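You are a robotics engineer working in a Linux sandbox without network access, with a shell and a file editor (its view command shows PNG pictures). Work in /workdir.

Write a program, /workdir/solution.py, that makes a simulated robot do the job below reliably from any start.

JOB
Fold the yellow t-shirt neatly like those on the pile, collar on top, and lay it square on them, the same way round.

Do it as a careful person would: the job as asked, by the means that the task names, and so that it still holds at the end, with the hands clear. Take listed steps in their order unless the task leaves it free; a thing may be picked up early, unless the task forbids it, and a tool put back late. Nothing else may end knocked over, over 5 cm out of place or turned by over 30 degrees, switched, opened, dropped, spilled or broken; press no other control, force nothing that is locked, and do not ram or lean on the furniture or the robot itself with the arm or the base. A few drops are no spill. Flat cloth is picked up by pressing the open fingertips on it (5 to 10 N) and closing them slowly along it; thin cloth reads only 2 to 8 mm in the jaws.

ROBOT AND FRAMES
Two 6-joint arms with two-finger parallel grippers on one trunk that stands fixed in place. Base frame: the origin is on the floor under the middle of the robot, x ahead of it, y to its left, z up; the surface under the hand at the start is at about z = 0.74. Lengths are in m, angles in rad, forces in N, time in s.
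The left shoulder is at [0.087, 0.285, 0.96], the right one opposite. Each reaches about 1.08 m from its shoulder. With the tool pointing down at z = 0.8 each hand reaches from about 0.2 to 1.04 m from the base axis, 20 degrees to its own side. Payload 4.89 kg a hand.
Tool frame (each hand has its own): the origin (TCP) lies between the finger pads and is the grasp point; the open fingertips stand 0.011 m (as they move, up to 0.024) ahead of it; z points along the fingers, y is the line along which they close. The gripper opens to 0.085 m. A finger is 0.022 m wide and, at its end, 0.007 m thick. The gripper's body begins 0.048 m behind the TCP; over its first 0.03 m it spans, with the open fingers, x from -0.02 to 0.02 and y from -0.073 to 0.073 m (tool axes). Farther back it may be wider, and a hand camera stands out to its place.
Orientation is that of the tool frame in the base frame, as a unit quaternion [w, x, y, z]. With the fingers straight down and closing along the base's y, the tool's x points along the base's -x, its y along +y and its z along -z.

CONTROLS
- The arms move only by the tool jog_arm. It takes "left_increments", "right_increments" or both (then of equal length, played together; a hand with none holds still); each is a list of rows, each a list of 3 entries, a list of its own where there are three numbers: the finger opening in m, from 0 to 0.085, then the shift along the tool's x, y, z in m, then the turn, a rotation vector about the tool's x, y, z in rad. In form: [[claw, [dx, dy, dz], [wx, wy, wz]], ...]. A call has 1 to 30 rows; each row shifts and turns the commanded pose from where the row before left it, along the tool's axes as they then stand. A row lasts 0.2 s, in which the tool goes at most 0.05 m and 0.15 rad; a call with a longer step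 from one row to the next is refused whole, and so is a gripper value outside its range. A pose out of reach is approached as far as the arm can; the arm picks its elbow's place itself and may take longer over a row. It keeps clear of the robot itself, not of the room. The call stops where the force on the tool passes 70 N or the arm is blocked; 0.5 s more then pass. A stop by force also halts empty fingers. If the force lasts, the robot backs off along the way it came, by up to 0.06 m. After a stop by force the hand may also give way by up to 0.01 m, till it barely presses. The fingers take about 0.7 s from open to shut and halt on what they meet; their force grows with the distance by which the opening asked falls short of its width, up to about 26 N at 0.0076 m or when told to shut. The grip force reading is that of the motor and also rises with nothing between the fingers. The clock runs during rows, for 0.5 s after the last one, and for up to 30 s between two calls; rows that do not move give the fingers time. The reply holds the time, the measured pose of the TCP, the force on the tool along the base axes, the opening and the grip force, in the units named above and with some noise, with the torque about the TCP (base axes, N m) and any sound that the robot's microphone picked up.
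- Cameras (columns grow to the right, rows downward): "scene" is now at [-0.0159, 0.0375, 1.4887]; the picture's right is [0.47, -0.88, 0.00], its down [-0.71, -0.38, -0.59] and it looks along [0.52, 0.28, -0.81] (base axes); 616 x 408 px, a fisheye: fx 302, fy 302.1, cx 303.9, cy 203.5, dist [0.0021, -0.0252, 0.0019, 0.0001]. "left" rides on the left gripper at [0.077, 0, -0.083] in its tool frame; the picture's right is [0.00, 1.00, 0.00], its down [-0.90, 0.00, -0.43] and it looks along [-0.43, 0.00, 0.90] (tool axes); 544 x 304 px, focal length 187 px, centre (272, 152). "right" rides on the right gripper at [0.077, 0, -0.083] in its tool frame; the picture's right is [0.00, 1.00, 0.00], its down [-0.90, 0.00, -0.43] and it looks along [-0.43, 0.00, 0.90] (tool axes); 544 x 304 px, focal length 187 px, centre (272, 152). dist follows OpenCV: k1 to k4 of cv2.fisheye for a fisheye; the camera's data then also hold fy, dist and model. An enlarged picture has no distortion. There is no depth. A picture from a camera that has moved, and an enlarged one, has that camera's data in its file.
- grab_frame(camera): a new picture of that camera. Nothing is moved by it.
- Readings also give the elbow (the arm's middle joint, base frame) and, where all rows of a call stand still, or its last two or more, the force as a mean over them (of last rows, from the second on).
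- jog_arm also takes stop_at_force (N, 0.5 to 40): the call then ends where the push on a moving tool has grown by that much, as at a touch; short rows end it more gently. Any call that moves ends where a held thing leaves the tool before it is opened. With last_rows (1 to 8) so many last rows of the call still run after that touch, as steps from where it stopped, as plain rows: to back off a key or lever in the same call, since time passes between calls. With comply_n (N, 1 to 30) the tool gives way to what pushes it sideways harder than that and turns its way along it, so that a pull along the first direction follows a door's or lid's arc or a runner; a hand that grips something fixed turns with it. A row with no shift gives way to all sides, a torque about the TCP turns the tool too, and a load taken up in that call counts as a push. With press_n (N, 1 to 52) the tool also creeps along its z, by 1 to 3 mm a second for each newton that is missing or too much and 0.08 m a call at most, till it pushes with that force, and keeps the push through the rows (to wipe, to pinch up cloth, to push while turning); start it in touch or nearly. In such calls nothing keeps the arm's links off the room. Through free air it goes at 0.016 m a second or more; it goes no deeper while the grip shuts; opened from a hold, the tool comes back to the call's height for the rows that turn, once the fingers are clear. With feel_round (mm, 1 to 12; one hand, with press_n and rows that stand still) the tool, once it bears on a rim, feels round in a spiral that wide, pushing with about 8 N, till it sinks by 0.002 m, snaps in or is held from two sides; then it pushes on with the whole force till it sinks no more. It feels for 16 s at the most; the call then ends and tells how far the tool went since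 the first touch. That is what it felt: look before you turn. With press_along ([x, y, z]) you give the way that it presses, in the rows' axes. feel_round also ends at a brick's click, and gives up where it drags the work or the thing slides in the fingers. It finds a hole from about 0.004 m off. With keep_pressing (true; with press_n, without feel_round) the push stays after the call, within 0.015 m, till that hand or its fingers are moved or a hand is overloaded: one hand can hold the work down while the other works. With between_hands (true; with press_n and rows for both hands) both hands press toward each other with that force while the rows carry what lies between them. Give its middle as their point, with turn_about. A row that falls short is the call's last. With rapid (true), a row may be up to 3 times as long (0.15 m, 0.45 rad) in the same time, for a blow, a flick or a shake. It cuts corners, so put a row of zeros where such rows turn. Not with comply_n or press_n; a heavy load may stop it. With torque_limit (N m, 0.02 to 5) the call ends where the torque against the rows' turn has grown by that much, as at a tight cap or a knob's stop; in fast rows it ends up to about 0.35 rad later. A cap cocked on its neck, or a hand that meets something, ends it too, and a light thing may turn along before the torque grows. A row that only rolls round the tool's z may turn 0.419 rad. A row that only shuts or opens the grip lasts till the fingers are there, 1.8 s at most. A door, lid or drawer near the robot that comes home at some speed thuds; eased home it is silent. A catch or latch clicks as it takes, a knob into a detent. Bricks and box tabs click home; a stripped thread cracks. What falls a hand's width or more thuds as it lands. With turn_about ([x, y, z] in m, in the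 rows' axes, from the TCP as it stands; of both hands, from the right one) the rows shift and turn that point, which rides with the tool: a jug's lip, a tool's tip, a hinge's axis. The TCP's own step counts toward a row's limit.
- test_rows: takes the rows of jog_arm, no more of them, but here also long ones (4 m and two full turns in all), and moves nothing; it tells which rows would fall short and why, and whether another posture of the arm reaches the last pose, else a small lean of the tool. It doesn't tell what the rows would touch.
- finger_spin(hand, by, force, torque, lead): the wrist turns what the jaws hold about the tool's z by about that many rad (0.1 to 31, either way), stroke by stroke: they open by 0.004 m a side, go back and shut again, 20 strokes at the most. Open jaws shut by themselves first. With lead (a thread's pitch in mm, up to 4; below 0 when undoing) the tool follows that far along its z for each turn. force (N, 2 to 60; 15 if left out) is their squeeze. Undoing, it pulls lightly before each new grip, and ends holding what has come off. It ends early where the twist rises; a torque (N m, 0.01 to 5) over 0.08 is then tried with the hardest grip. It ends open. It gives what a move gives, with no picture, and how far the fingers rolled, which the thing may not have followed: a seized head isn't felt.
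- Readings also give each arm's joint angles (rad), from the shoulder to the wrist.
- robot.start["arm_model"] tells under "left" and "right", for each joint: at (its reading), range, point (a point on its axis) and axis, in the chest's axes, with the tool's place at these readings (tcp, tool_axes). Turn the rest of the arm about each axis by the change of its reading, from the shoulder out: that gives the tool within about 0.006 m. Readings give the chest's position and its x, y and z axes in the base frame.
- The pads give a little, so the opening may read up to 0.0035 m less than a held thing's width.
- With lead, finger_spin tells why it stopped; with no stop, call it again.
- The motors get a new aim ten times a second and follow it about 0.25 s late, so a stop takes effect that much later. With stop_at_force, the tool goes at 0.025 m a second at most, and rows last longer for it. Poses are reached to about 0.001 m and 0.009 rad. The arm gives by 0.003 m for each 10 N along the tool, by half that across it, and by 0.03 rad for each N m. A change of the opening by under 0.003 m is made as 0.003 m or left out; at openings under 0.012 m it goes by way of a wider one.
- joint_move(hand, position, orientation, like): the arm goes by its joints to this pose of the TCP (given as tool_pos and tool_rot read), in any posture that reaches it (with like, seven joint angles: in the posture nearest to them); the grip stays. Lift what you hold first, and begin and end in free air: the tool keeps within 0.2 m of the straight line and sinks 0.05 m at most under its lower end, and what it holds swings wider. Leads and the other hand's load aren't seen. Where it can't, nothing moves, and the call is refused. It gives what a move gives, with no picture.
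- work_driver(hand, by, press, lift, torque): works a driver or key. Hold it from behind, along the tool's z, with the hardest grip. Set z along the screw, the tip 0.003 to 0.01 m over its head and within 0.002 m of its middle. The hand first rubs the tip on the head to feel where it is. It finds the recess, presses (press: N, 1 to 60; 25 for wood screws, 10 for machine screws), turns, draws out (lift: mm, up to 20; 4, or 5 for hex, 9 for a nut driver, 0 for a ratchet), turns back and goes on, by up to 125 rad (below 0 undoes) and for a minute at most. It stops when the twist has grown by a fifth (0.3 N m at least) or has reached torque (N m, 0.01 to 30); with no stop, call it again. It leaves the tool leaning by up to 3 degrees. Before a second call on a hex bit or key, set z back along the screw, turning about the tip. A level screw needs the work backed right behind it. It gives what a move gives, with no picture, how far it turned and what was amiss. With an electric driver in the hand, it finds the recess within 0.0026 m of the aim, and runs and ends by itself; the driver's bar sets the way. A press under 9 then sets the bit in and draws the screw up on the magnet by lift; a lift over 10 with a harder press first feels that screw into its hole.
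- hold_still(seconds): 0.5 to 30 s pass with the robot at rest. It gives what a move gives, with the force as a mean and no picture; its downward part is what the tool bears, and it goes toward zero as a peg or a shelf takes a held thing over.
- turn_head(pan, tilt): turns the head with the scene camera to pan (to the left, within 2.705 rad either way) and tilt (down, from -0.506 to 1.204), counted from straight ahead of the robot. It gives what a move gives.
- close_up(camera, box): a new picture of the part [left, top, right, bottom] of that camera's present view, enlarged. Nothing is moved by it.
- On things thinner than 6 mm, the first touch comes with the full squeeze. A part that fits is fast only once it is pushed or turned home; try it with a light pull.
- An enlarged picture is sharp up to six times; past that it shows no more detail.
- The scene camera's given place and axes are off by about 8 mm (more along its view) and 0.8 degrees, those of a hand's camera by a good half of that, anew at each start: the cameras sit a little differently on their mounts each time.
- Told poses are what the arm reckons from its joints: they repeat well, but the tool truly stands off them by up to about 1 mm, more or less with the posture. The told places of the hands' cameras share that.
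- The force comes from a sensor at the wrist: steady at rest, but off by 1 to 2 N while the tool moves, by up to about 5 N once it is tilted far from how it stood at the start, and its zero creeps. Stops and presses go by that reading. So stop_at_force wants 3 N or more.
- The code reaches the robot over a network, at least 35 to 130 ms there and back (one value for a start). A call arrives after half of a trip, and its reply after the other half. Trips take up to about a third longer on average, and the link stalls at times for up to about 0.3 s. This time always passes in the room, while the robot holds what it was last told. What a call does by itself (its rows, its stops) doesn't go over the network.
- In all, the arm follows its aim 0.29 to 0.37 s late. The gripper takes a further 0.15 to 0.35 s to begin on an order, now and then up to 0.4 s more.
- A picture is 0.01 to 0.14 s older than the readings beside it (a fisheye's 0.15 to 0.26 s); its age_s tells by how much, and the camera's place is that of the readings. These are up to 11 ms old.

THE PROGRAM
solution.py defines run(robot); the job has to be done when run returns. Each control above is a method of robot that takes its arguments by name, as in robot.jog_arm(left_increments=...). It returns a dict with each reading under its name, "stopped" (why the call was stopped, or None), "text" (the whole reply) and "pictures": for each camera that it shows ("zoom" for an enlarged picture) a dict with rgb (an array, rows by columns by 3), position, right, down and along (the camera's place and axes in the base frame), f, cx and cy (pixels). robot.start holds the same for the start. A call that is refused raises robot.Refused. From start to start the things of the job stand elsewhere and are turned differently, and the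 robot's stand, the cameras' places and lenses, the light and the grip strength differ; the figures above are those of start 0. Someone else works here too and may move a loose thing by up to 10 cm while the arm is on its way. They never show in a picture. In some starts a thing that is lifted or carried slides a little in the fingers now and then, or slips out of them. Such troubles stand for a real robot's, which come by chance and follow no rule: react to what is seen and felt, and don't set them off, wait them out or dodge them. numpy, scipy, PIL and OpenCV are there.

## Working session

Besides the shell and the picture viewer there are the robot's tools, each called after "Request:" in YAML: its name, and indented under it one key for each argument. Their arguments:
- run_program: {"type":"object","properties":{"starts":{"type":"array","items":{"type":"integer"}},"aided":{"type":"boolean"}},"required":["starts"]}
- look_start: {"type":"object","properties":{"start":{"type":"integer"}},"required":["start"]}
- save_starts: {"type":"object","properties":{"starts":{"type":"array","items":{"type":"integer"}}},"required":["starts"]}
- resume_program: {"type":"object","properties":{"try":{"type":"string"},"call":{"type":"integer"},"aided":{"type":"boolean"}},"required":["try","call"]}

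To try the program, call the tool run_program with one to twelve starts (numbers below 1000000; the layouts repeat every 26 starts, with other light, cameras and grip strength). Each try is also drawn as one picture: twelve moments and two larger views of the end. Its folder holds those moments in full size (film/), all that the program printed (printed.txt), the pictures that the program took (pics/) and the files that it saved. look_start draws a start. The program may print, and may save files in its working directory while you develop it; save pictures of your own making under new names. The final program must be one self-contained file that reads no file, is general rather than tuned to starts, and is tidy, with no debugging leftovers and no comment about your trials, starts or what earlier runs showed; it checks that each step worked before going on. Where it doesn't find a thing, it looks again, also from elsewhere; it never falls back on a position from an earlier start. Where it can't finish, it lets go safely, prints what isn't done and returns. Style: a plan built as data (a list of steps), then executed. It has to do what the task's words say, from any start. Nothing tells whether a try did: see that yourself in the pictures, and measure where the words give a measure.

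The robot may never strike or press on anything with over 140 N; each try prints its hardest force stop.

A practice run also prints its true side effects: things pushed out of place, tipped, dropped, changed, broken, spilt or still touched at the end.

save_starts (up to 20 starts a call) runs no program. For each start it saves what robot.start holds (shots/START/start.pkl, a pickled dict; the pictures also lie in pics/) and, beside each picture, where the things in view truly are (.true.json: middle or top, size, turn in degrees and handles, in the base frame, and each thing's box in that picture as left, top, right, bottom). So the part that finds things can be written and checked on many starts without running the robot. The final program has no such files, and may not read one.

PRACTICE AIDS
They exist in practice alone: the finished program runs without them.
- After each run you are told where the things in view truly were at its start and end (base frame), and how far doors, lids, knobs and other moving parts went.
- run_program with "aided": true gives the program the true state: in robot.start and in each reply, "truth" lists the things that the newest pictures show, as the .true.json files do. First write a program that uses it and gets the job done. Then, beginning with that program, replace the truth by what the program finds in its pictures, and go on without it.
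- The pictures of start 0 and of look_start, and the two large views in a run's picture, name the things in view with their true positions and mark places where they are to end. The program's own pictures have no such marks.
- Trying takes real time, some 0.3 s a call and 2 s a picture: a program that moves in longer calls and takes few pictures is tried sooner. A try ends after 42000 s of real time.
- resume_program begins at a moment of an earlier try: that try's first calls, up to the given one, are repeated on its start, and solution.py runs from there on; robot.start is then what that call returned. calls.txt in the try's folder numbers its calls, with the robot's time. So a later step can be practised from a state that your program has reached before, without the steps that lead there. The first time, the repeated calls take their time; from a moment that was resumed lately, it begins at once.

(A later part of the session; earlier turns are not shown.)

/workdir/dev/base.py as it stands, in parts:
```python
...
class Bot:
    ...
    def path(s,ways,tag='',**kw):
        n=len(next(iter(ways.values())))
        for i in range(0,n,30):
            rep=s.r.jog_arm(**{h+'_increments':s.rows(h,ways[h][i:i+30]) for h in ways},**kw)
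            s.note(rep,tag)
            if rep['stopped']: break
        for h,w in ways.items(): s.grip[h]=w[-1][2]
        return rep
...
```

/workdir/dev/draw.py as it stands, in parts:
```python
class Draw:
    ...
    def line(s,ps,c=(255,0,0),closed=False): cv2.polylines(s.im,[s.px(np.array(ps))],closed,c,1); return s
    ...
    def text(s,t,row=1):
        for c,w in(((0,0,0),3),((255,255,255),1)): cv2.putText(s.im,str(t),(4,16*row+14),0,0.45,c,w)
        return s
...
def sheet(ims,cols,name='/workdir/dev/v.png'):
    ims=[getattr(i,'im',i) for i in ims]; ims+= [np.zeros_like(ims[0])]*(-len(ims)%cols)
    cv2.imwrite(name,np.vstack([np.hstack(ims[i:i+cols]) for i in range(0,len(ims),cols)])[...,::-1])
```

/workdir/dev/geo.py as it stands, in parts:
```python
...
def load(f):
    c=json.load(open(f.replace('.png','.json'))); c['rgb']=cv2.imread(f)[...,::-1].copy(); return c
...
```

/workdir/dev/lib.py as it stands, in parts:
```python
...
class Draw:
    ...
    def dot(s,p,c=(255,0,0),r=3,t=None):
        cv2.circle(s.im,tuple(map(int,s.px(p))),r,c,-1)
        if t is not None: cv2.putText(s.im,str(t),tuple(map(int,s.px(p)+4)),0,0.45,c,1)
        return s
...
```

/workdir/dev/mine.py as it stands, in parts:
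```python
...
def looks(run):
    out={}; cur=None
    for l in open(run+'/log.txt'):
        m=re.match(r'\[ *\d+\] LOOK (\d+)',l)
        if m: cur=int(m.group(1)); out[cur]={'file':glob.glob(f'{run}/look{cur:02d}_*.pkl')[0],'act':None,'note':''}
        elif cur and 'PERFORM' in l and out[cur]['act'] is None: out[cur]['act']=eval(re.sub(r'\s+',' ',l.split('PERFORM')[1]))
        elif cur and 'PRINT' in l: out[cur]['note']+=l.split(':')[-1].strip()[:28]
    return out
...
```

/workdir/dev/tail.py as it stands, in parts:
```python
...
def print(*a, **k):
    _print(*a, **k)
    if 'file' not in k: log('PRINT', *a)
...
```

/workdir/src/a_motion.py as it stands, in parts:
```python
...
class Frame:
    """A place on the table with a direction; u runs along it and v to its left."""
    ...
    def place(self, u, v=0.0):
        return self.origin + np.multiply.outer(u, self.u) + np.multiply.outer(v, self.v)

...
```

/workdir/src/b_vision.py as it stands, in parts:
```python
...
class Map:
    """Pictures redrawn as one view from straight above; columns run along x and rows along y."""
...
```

View /workdir/dev/v1.png

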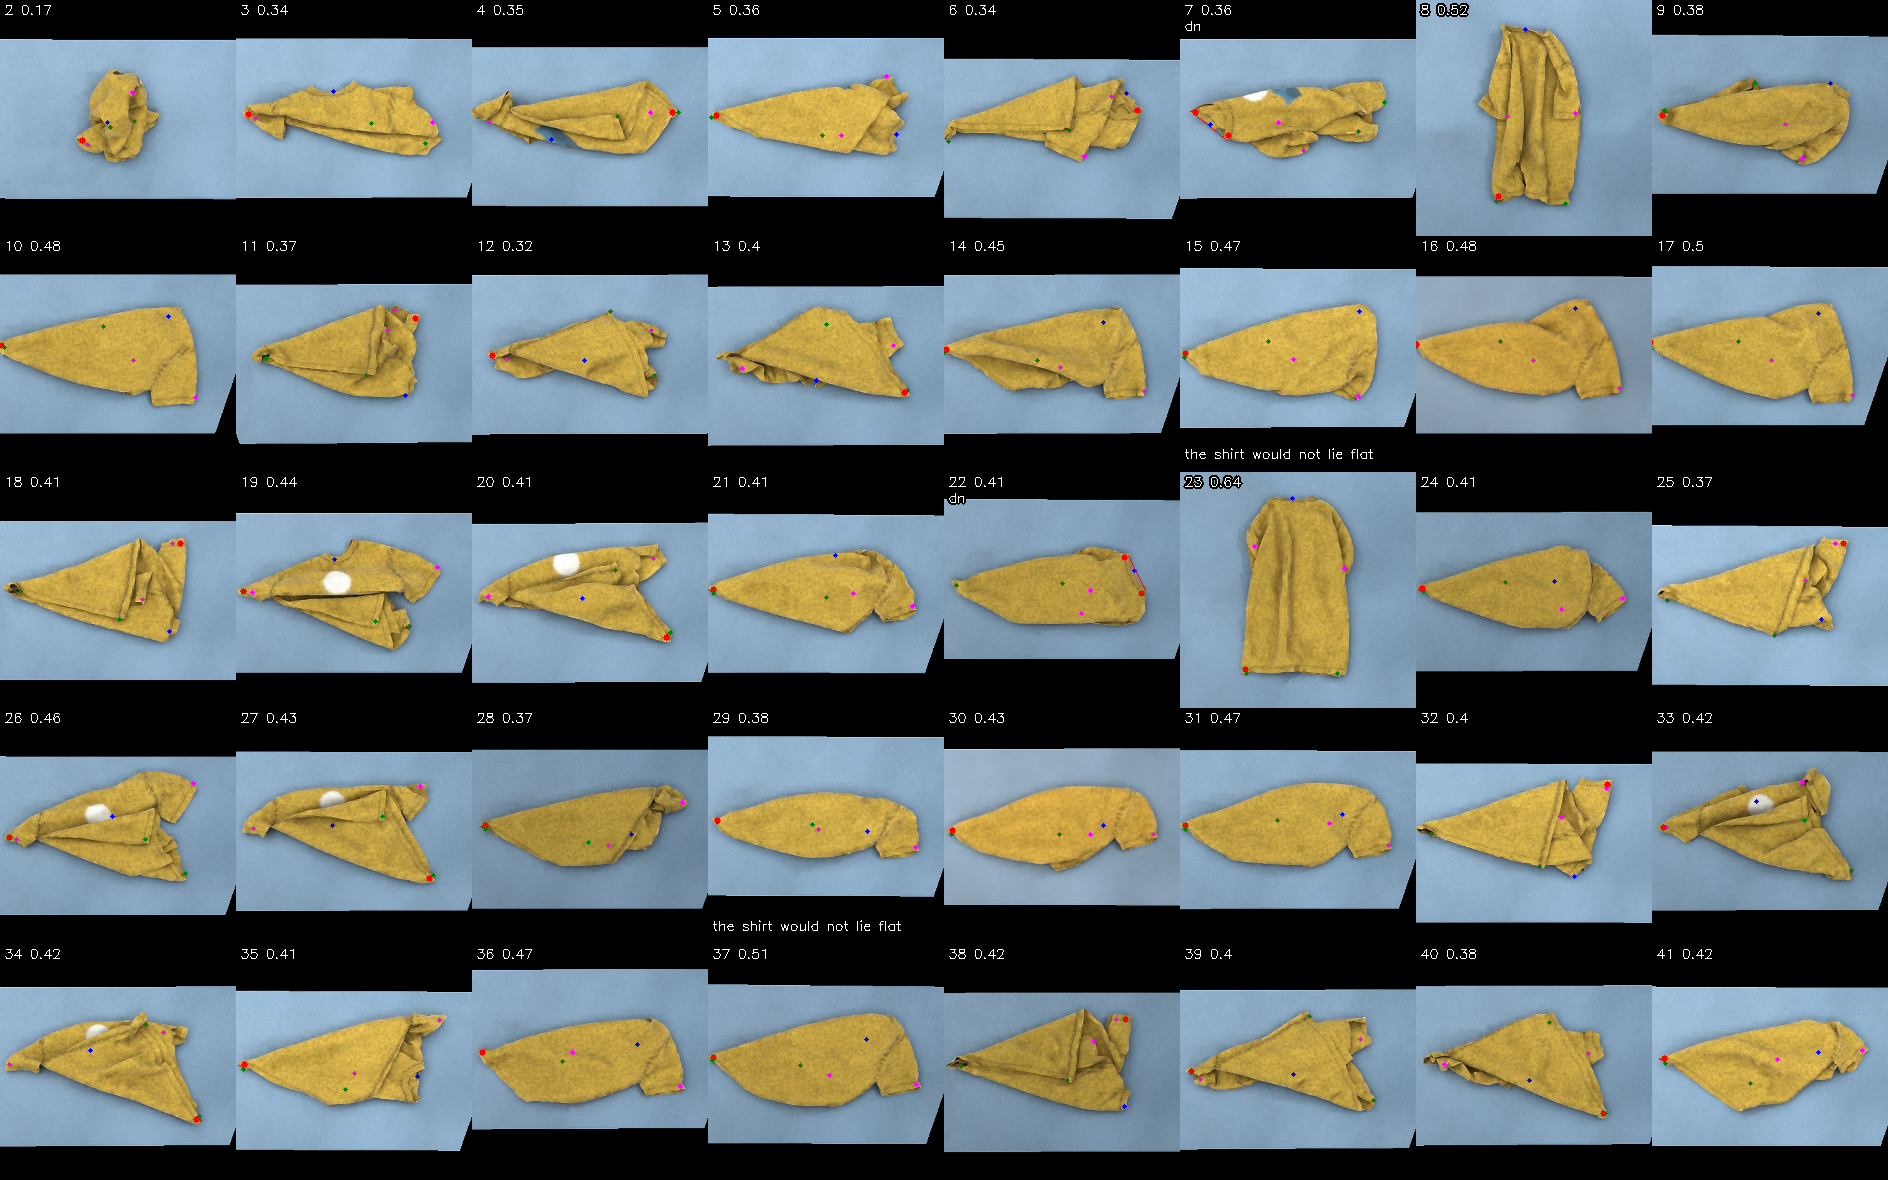

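View /workdir/dev/v.png

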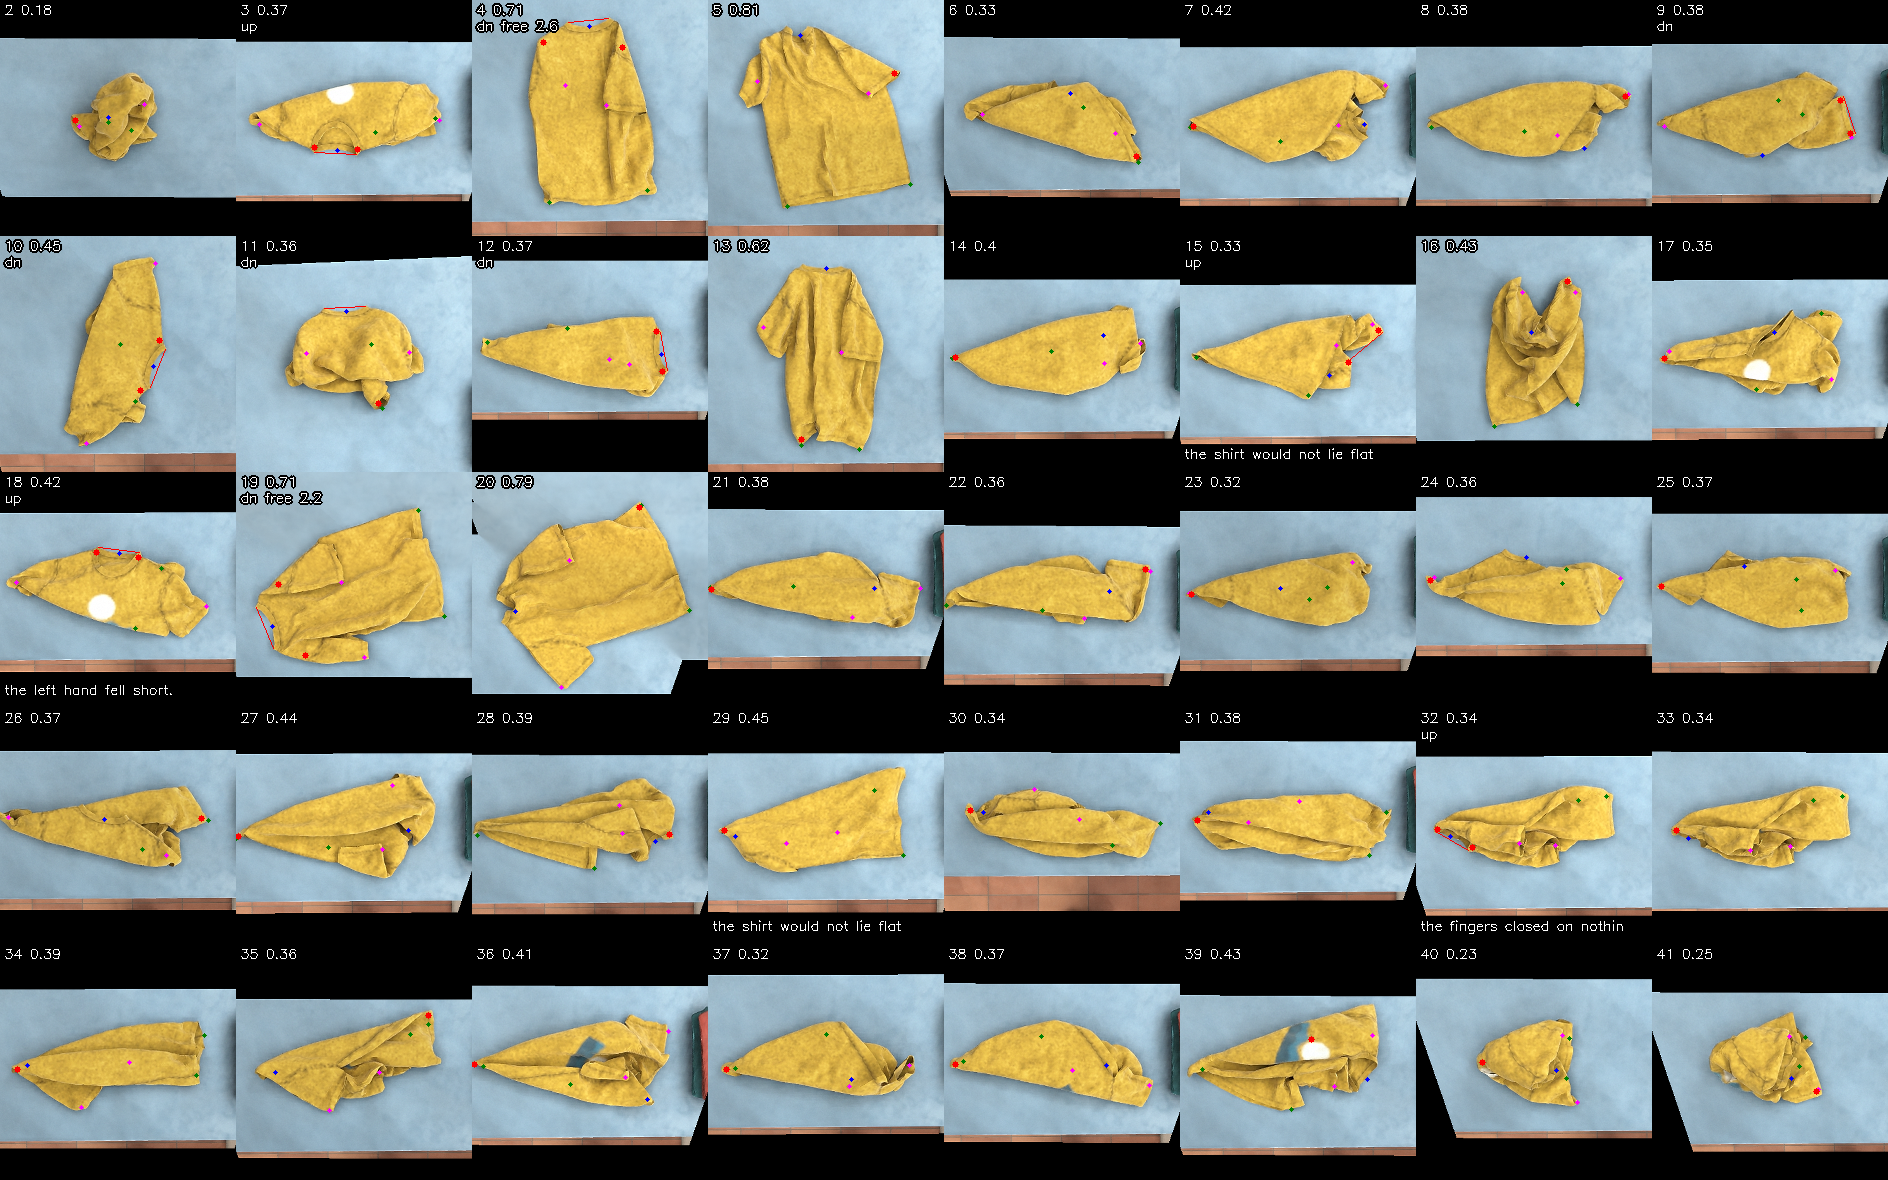

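```bash
cd /workdir && cat > dev/pairs.py <<'EOF'
__name__='x'; exec(open('/workdir/dev/mine.py').read())
def thumb(L,label,size=200,act=True):
    D=pickle.load(open(L['file'],'rb')); d=Draw(Map(D['pictures'],D['middle'],0.27),size); t=D['tee']
    if t: d.dot(t['neck'],(0,0,255),2); [d.dot(p,(0,128,0) if j<2 else (255,0,255),2) for j,p in enumerate(t['own_corners'])]
    d.text(f"{label} {t and t['lies_open']}",0)
    if act:
        for h,p in (L['act'] or {}).items(): d.dot(p[:2],(255,0,0),2)
    if L['note'] and act: d.text(L['note'],10)
    return d
if len(sys.argv)>1:
  kind=sys.argv[1]; ims=[]
  for run in sorted(glob.glob('runs/020_*')):
    LL=looks(run); s=run.split('start')[1]
    for k,L in LL.items():
        if kind=='first' and k in(2,3): ims.append(thumb(L,f'{s}/{k}',300))
        if kind in('neck','wide') and 'spread_out' in L['file'] and L['act'] and len(L['act'])==2 and k+1 in LL and 'closed' not in L['note']:
            a,b=L['act'].values(); w=np.linalg.norm(a[:2]-b[:2])
            if (w<0.155)==(kind=='neck'): ims+=[thumb(L,f'{s}/{k}',190),thumb(LL[k+1],f'{s}/{k+1}',190,False)]
  print(len(ims)); o=int(sys.argv[2]) if len(sys.argv)>2 else 0
  sheet(ims[o:o+70],6 if kind=='first' else 10)
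EOF
python3 dev/pairs.py first; cp dev/v.png dev/v1.png; python3 dev/pairs.py neck
```

```text
24
146
```

View /workdir/dev/v1.png

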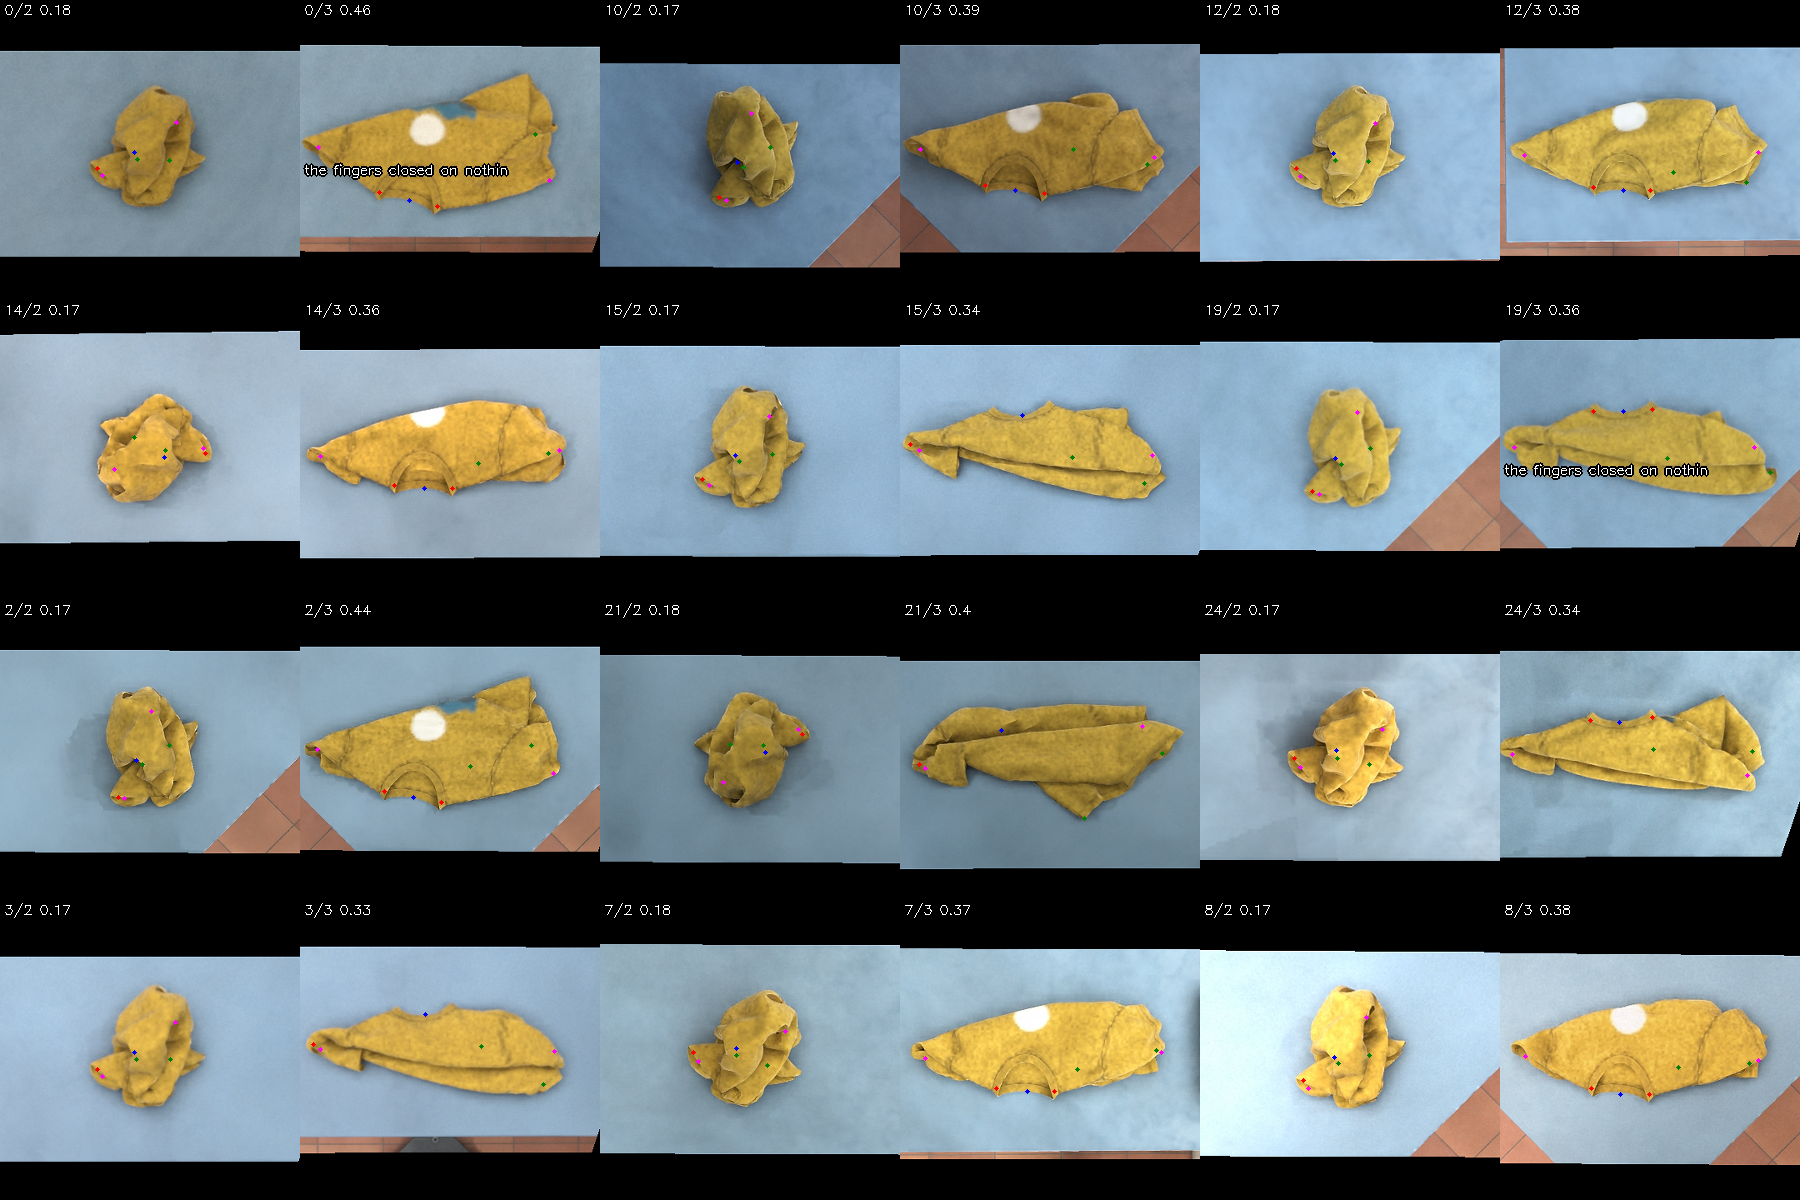

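View /workdir/dev/v.png

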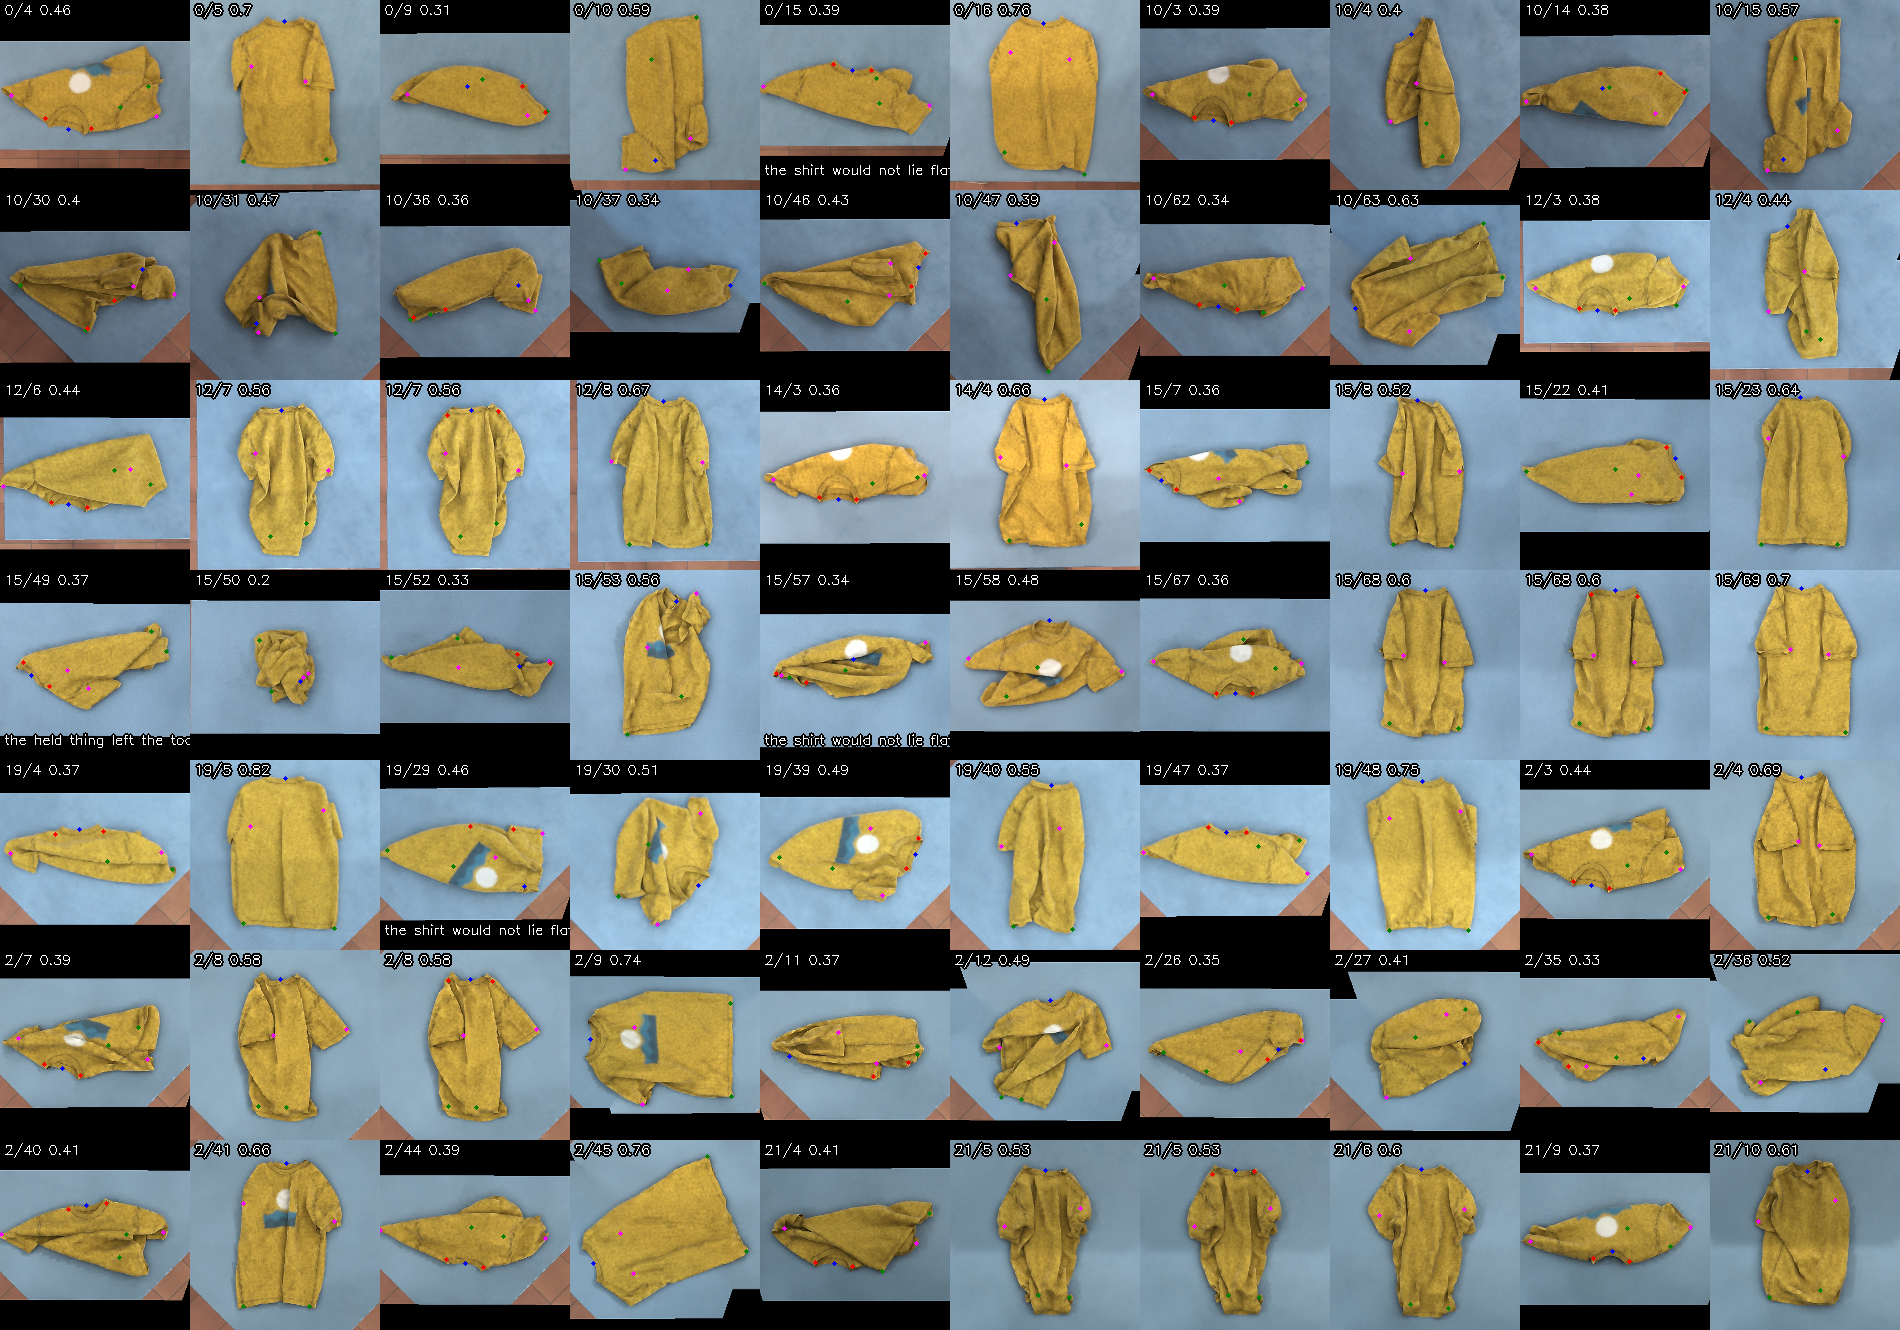

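```bash
cd /workdir && python3 dev/pairs.py wide
```

```text
62
```

View /workdir/dev/v.png

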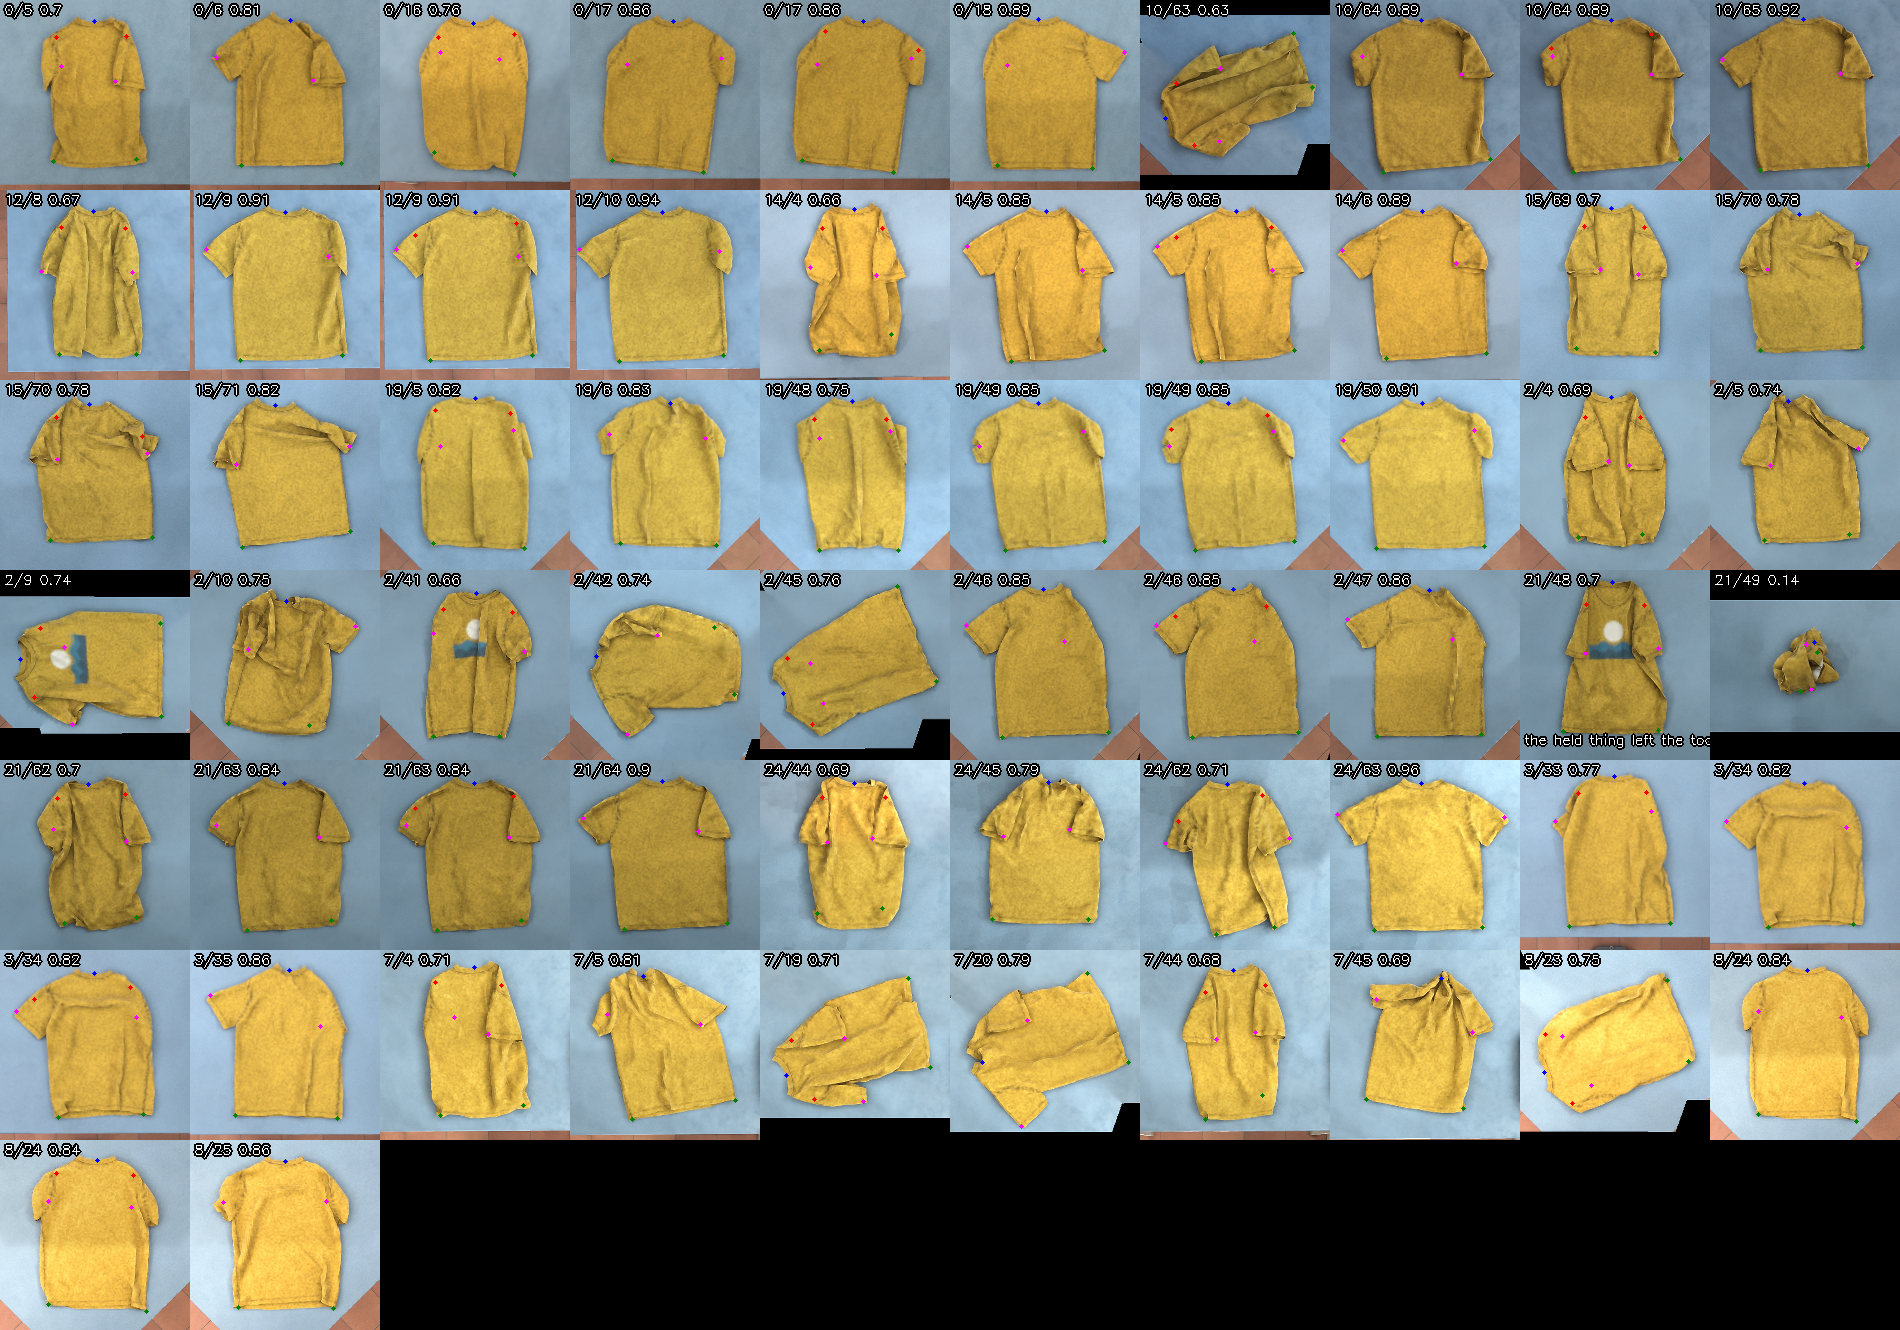

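```bash
cd /workdir && sed -n 1,200p runs/020_start14/calls.txt | cut -c1-110 | head -90
```

```text
1 0.1 s grab_frame
2 0.3 s grab_frame
3 2.7 s jog_arm
4 4.2 s turn_head
5 5.3 s hold_still
6 5.5 s grab_frame
7 9.2 s jog_arm
8 9.3 s close_up
9 11.9 s jog_arm
10 12.0 s close_up
11 16.8 s jog_arm
12 16.9 s close_up
13 21.2 s jog_arm
14 21.3 s close_up
15 25.1 s jog_arm
16 32.7 s jog_arm
17 37.3 s jog_arm
18 40.9 s jog_arm
19 44.1 s jog_arm
20 44.2 s close_up
21 48.2 s jog_arm
22 48.3 s close_up
23 56.2 s jog_arm
24 63.3 s jog_arm
25 64.7 s jog_arm
26 68.0 s jog_arm
27 68.2 s close_up
28 70.2 s jog_arm
29 70.3 s close_up
30 73.5 s jog_arm
31 73.6 s close_up
32 80.6 s jog_arm
33 87.4 s jog_arm
34 89.9 s jog_arm
35 93.1 s jog_arm
36 93.3 s close_up
37 95.2 s jog_arm
38 95.3 s close_up
39 99.4 s jog_arm
40 99.6 s close_up
41 102.4 s jog_arm
42 109.2 s jog_arm
43 112.6 s jog_arm
44 115.9 s jog_arm
45 116.0 s close_up
46 118.0 s jog_arm
47 118.2 s close_up
48 122.1 s jog_arm
49 122.3 s close_up
50 124.2 s jog_arm
51 124.4 s close_up
52 127.5 s jog_arm
53 127.7 s close_up
54 135.5 s jog_arm
55 139.7 s jog_arm
56 143.2 s jog_arm
57 143.4 s close_up
58 145.5 s jog_arm
59 145.6 s close_up
60 148.6 s jog_arm
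61 151.9 s jog_arm
62 152.0 s close_up
63 154.8 s jog_arm
64 158.2 s jog_arm
65 161.3 s jog_arm
66 161.5 s close_up
67 163.4 s jog_arm
68 163.6 s close_up
69 167.4 s jog_arm
70 167.6 s close_up
71 174.6 s jog_arm
72 179.3 s jog_arm
73 183.5 s jog_arm
74 183.6 s close_up
75 187.4 s jog_arm
76 187.6 s close_up
77 191.4 s jog_arm
78 191.5 s close_up
79 194.7 s jog_arm
80 202.3 s jog_arm
81 206.9 s jog_arm
82 210.3 s jog_arm
83 210.4 s close_up
84 215.0 s jog_arm
```

```bash
cd /workdir && cat > dev/folds.py <<'EOF'
__name__='x'; exec(open('/workdir/dev/mine.py').read())
rows=[]
for run in sys.argv[1:]:
    LL=looks(run); s=run.split('start')[1]; ks=[k for k,L in LL.items() if 'spread' not in L['file']]
    ims=[]
    for k in ks[-8:]:
        L=LL[k]; D=pickle.load(open(L['file'],'rb')); t=D['tee']; stack='stack' in L['file']; small=stack or 'pack' in L['file']
        d=Draw(Map(D['pictures'],D['pile'][0] if stack else D['middle'],0.16 if small else 0.26,0.058 if stack else D['args'][1]),300).text(f"{s}/{k} "+os.path.basename(L['file'])[7:-4],0)
        if t: d.dot(t['neck'],(0,0,255),2); [d.dot(p,(0,128,0) if j<2 else (255,0,255),2) for j,p in enumerate(t['own_corners'])]
        if stack: d.line(Frame(*D['pile'][:2]).place(np.array([1,1,-1,-1])*0.1145,np.array([1,-1,-1,1])*0.0945),(0,0,0),True)
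        for h,p in (L['act'] or {}).items(): d.dot(p[:2],(255,0,0),2)
        ims.append(d.im)
    if ims: rows.append(np.hstack(ims))
W=max(r.shape[1] for r in rows); cv2.imwrite('/workdir/dev/v.png',np.vstack([np.pad(r,((0,0),(0,W-r.shape[1]),(0,0))) for r in rows])[...,::-1])
EOF
python3 dev/folds.py runs/020_start{0,12,14,21}; cp dev/v.png dev/v1.png; python3 dev/folds.py runs/020_start{8,10,19,24}; tail -12 runs/020_start24/log.txt | cut -c1-220
```

```text
[19153] LOOK 68 call 535 area 0.036 {'name': 'yellow t-shirt', 'centre': [0.67, -0.005, 0.753], 'corners': [[0.58, 0.08, 0.759], [0.584, -0.091, 0.749], [0.797, -0.087, 0.746], [0.8, 0.067, 0.754]], 'top_z': 0.775, 'own_
[19153] PACK {'frame': (array([ 0.69 , -0.001]), array([1.   , 0.015])), 'length': 0.224, 'width': 0.17, 'sticking_out': 0.003, 'fill': 0.954}
[19153] STEP turn it over onto the pile call 535
[19153] PERFORM {'right': array([ 0.555, -0.003,  0.765,  1.586,  0.9  ,  0.014,  0.05 ])}
[19164]   #536 t=1477.8 l:[0.361 0.31  1.025] F[-0.2, -1.4, -0.1] w0.0248 r:[ 0.535 -0.003  0.881] F[2.0, -0.6, -3.5] w0.0505 
[19219]   #538 t=1481.5 l:[0.361 0.31  1.025] F[-0.4, -1.4, -0.3] w0.0248 r:[ 0.585 -0.002  0.781] F[1.4, -1.2, -3.4] w0.0073 
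[19368]   #539 t=1488.2 l:[0.361 0.31  1.025] F[0.2, -1.0, 0.1] w0.0248 r:[ 0.597 -0.492  1.046] F[-0.1, 0.4, -1.6] w0.0065 
[19487]   #540 t=1493.3 l:[0.361 0.31  1.025] F[-0.4, -0.9, 0.3] w0.0248 r:[ 0.282 -0.619  0.825] F[0.6, -0.9, -2.2] w0.0348 
[19487] PRINT Could not turn it over onto the pile: the right hand fell short.
[19512]   #541 t=1494.6 l:[0.361 0.31  1.025] F[-0.3, -0.8, 0.2] w0.0295 r:[ 0.282 -0.618  0.825] F[0.7, -0.8, -1.8] w0.0348 
[19531]   #542 t=1496.1 l:[0.361 0.31  1.025] F[-0.6, -0.9, 0.2] w0.0295 r:[ 0.281 -0.619  0.984] F[0.4, -0.7, -2.1] w0.0348 
[19531] PRINT Not done: turn it over onto the pile; check that it lies square on the pile; take the hands clear.
```

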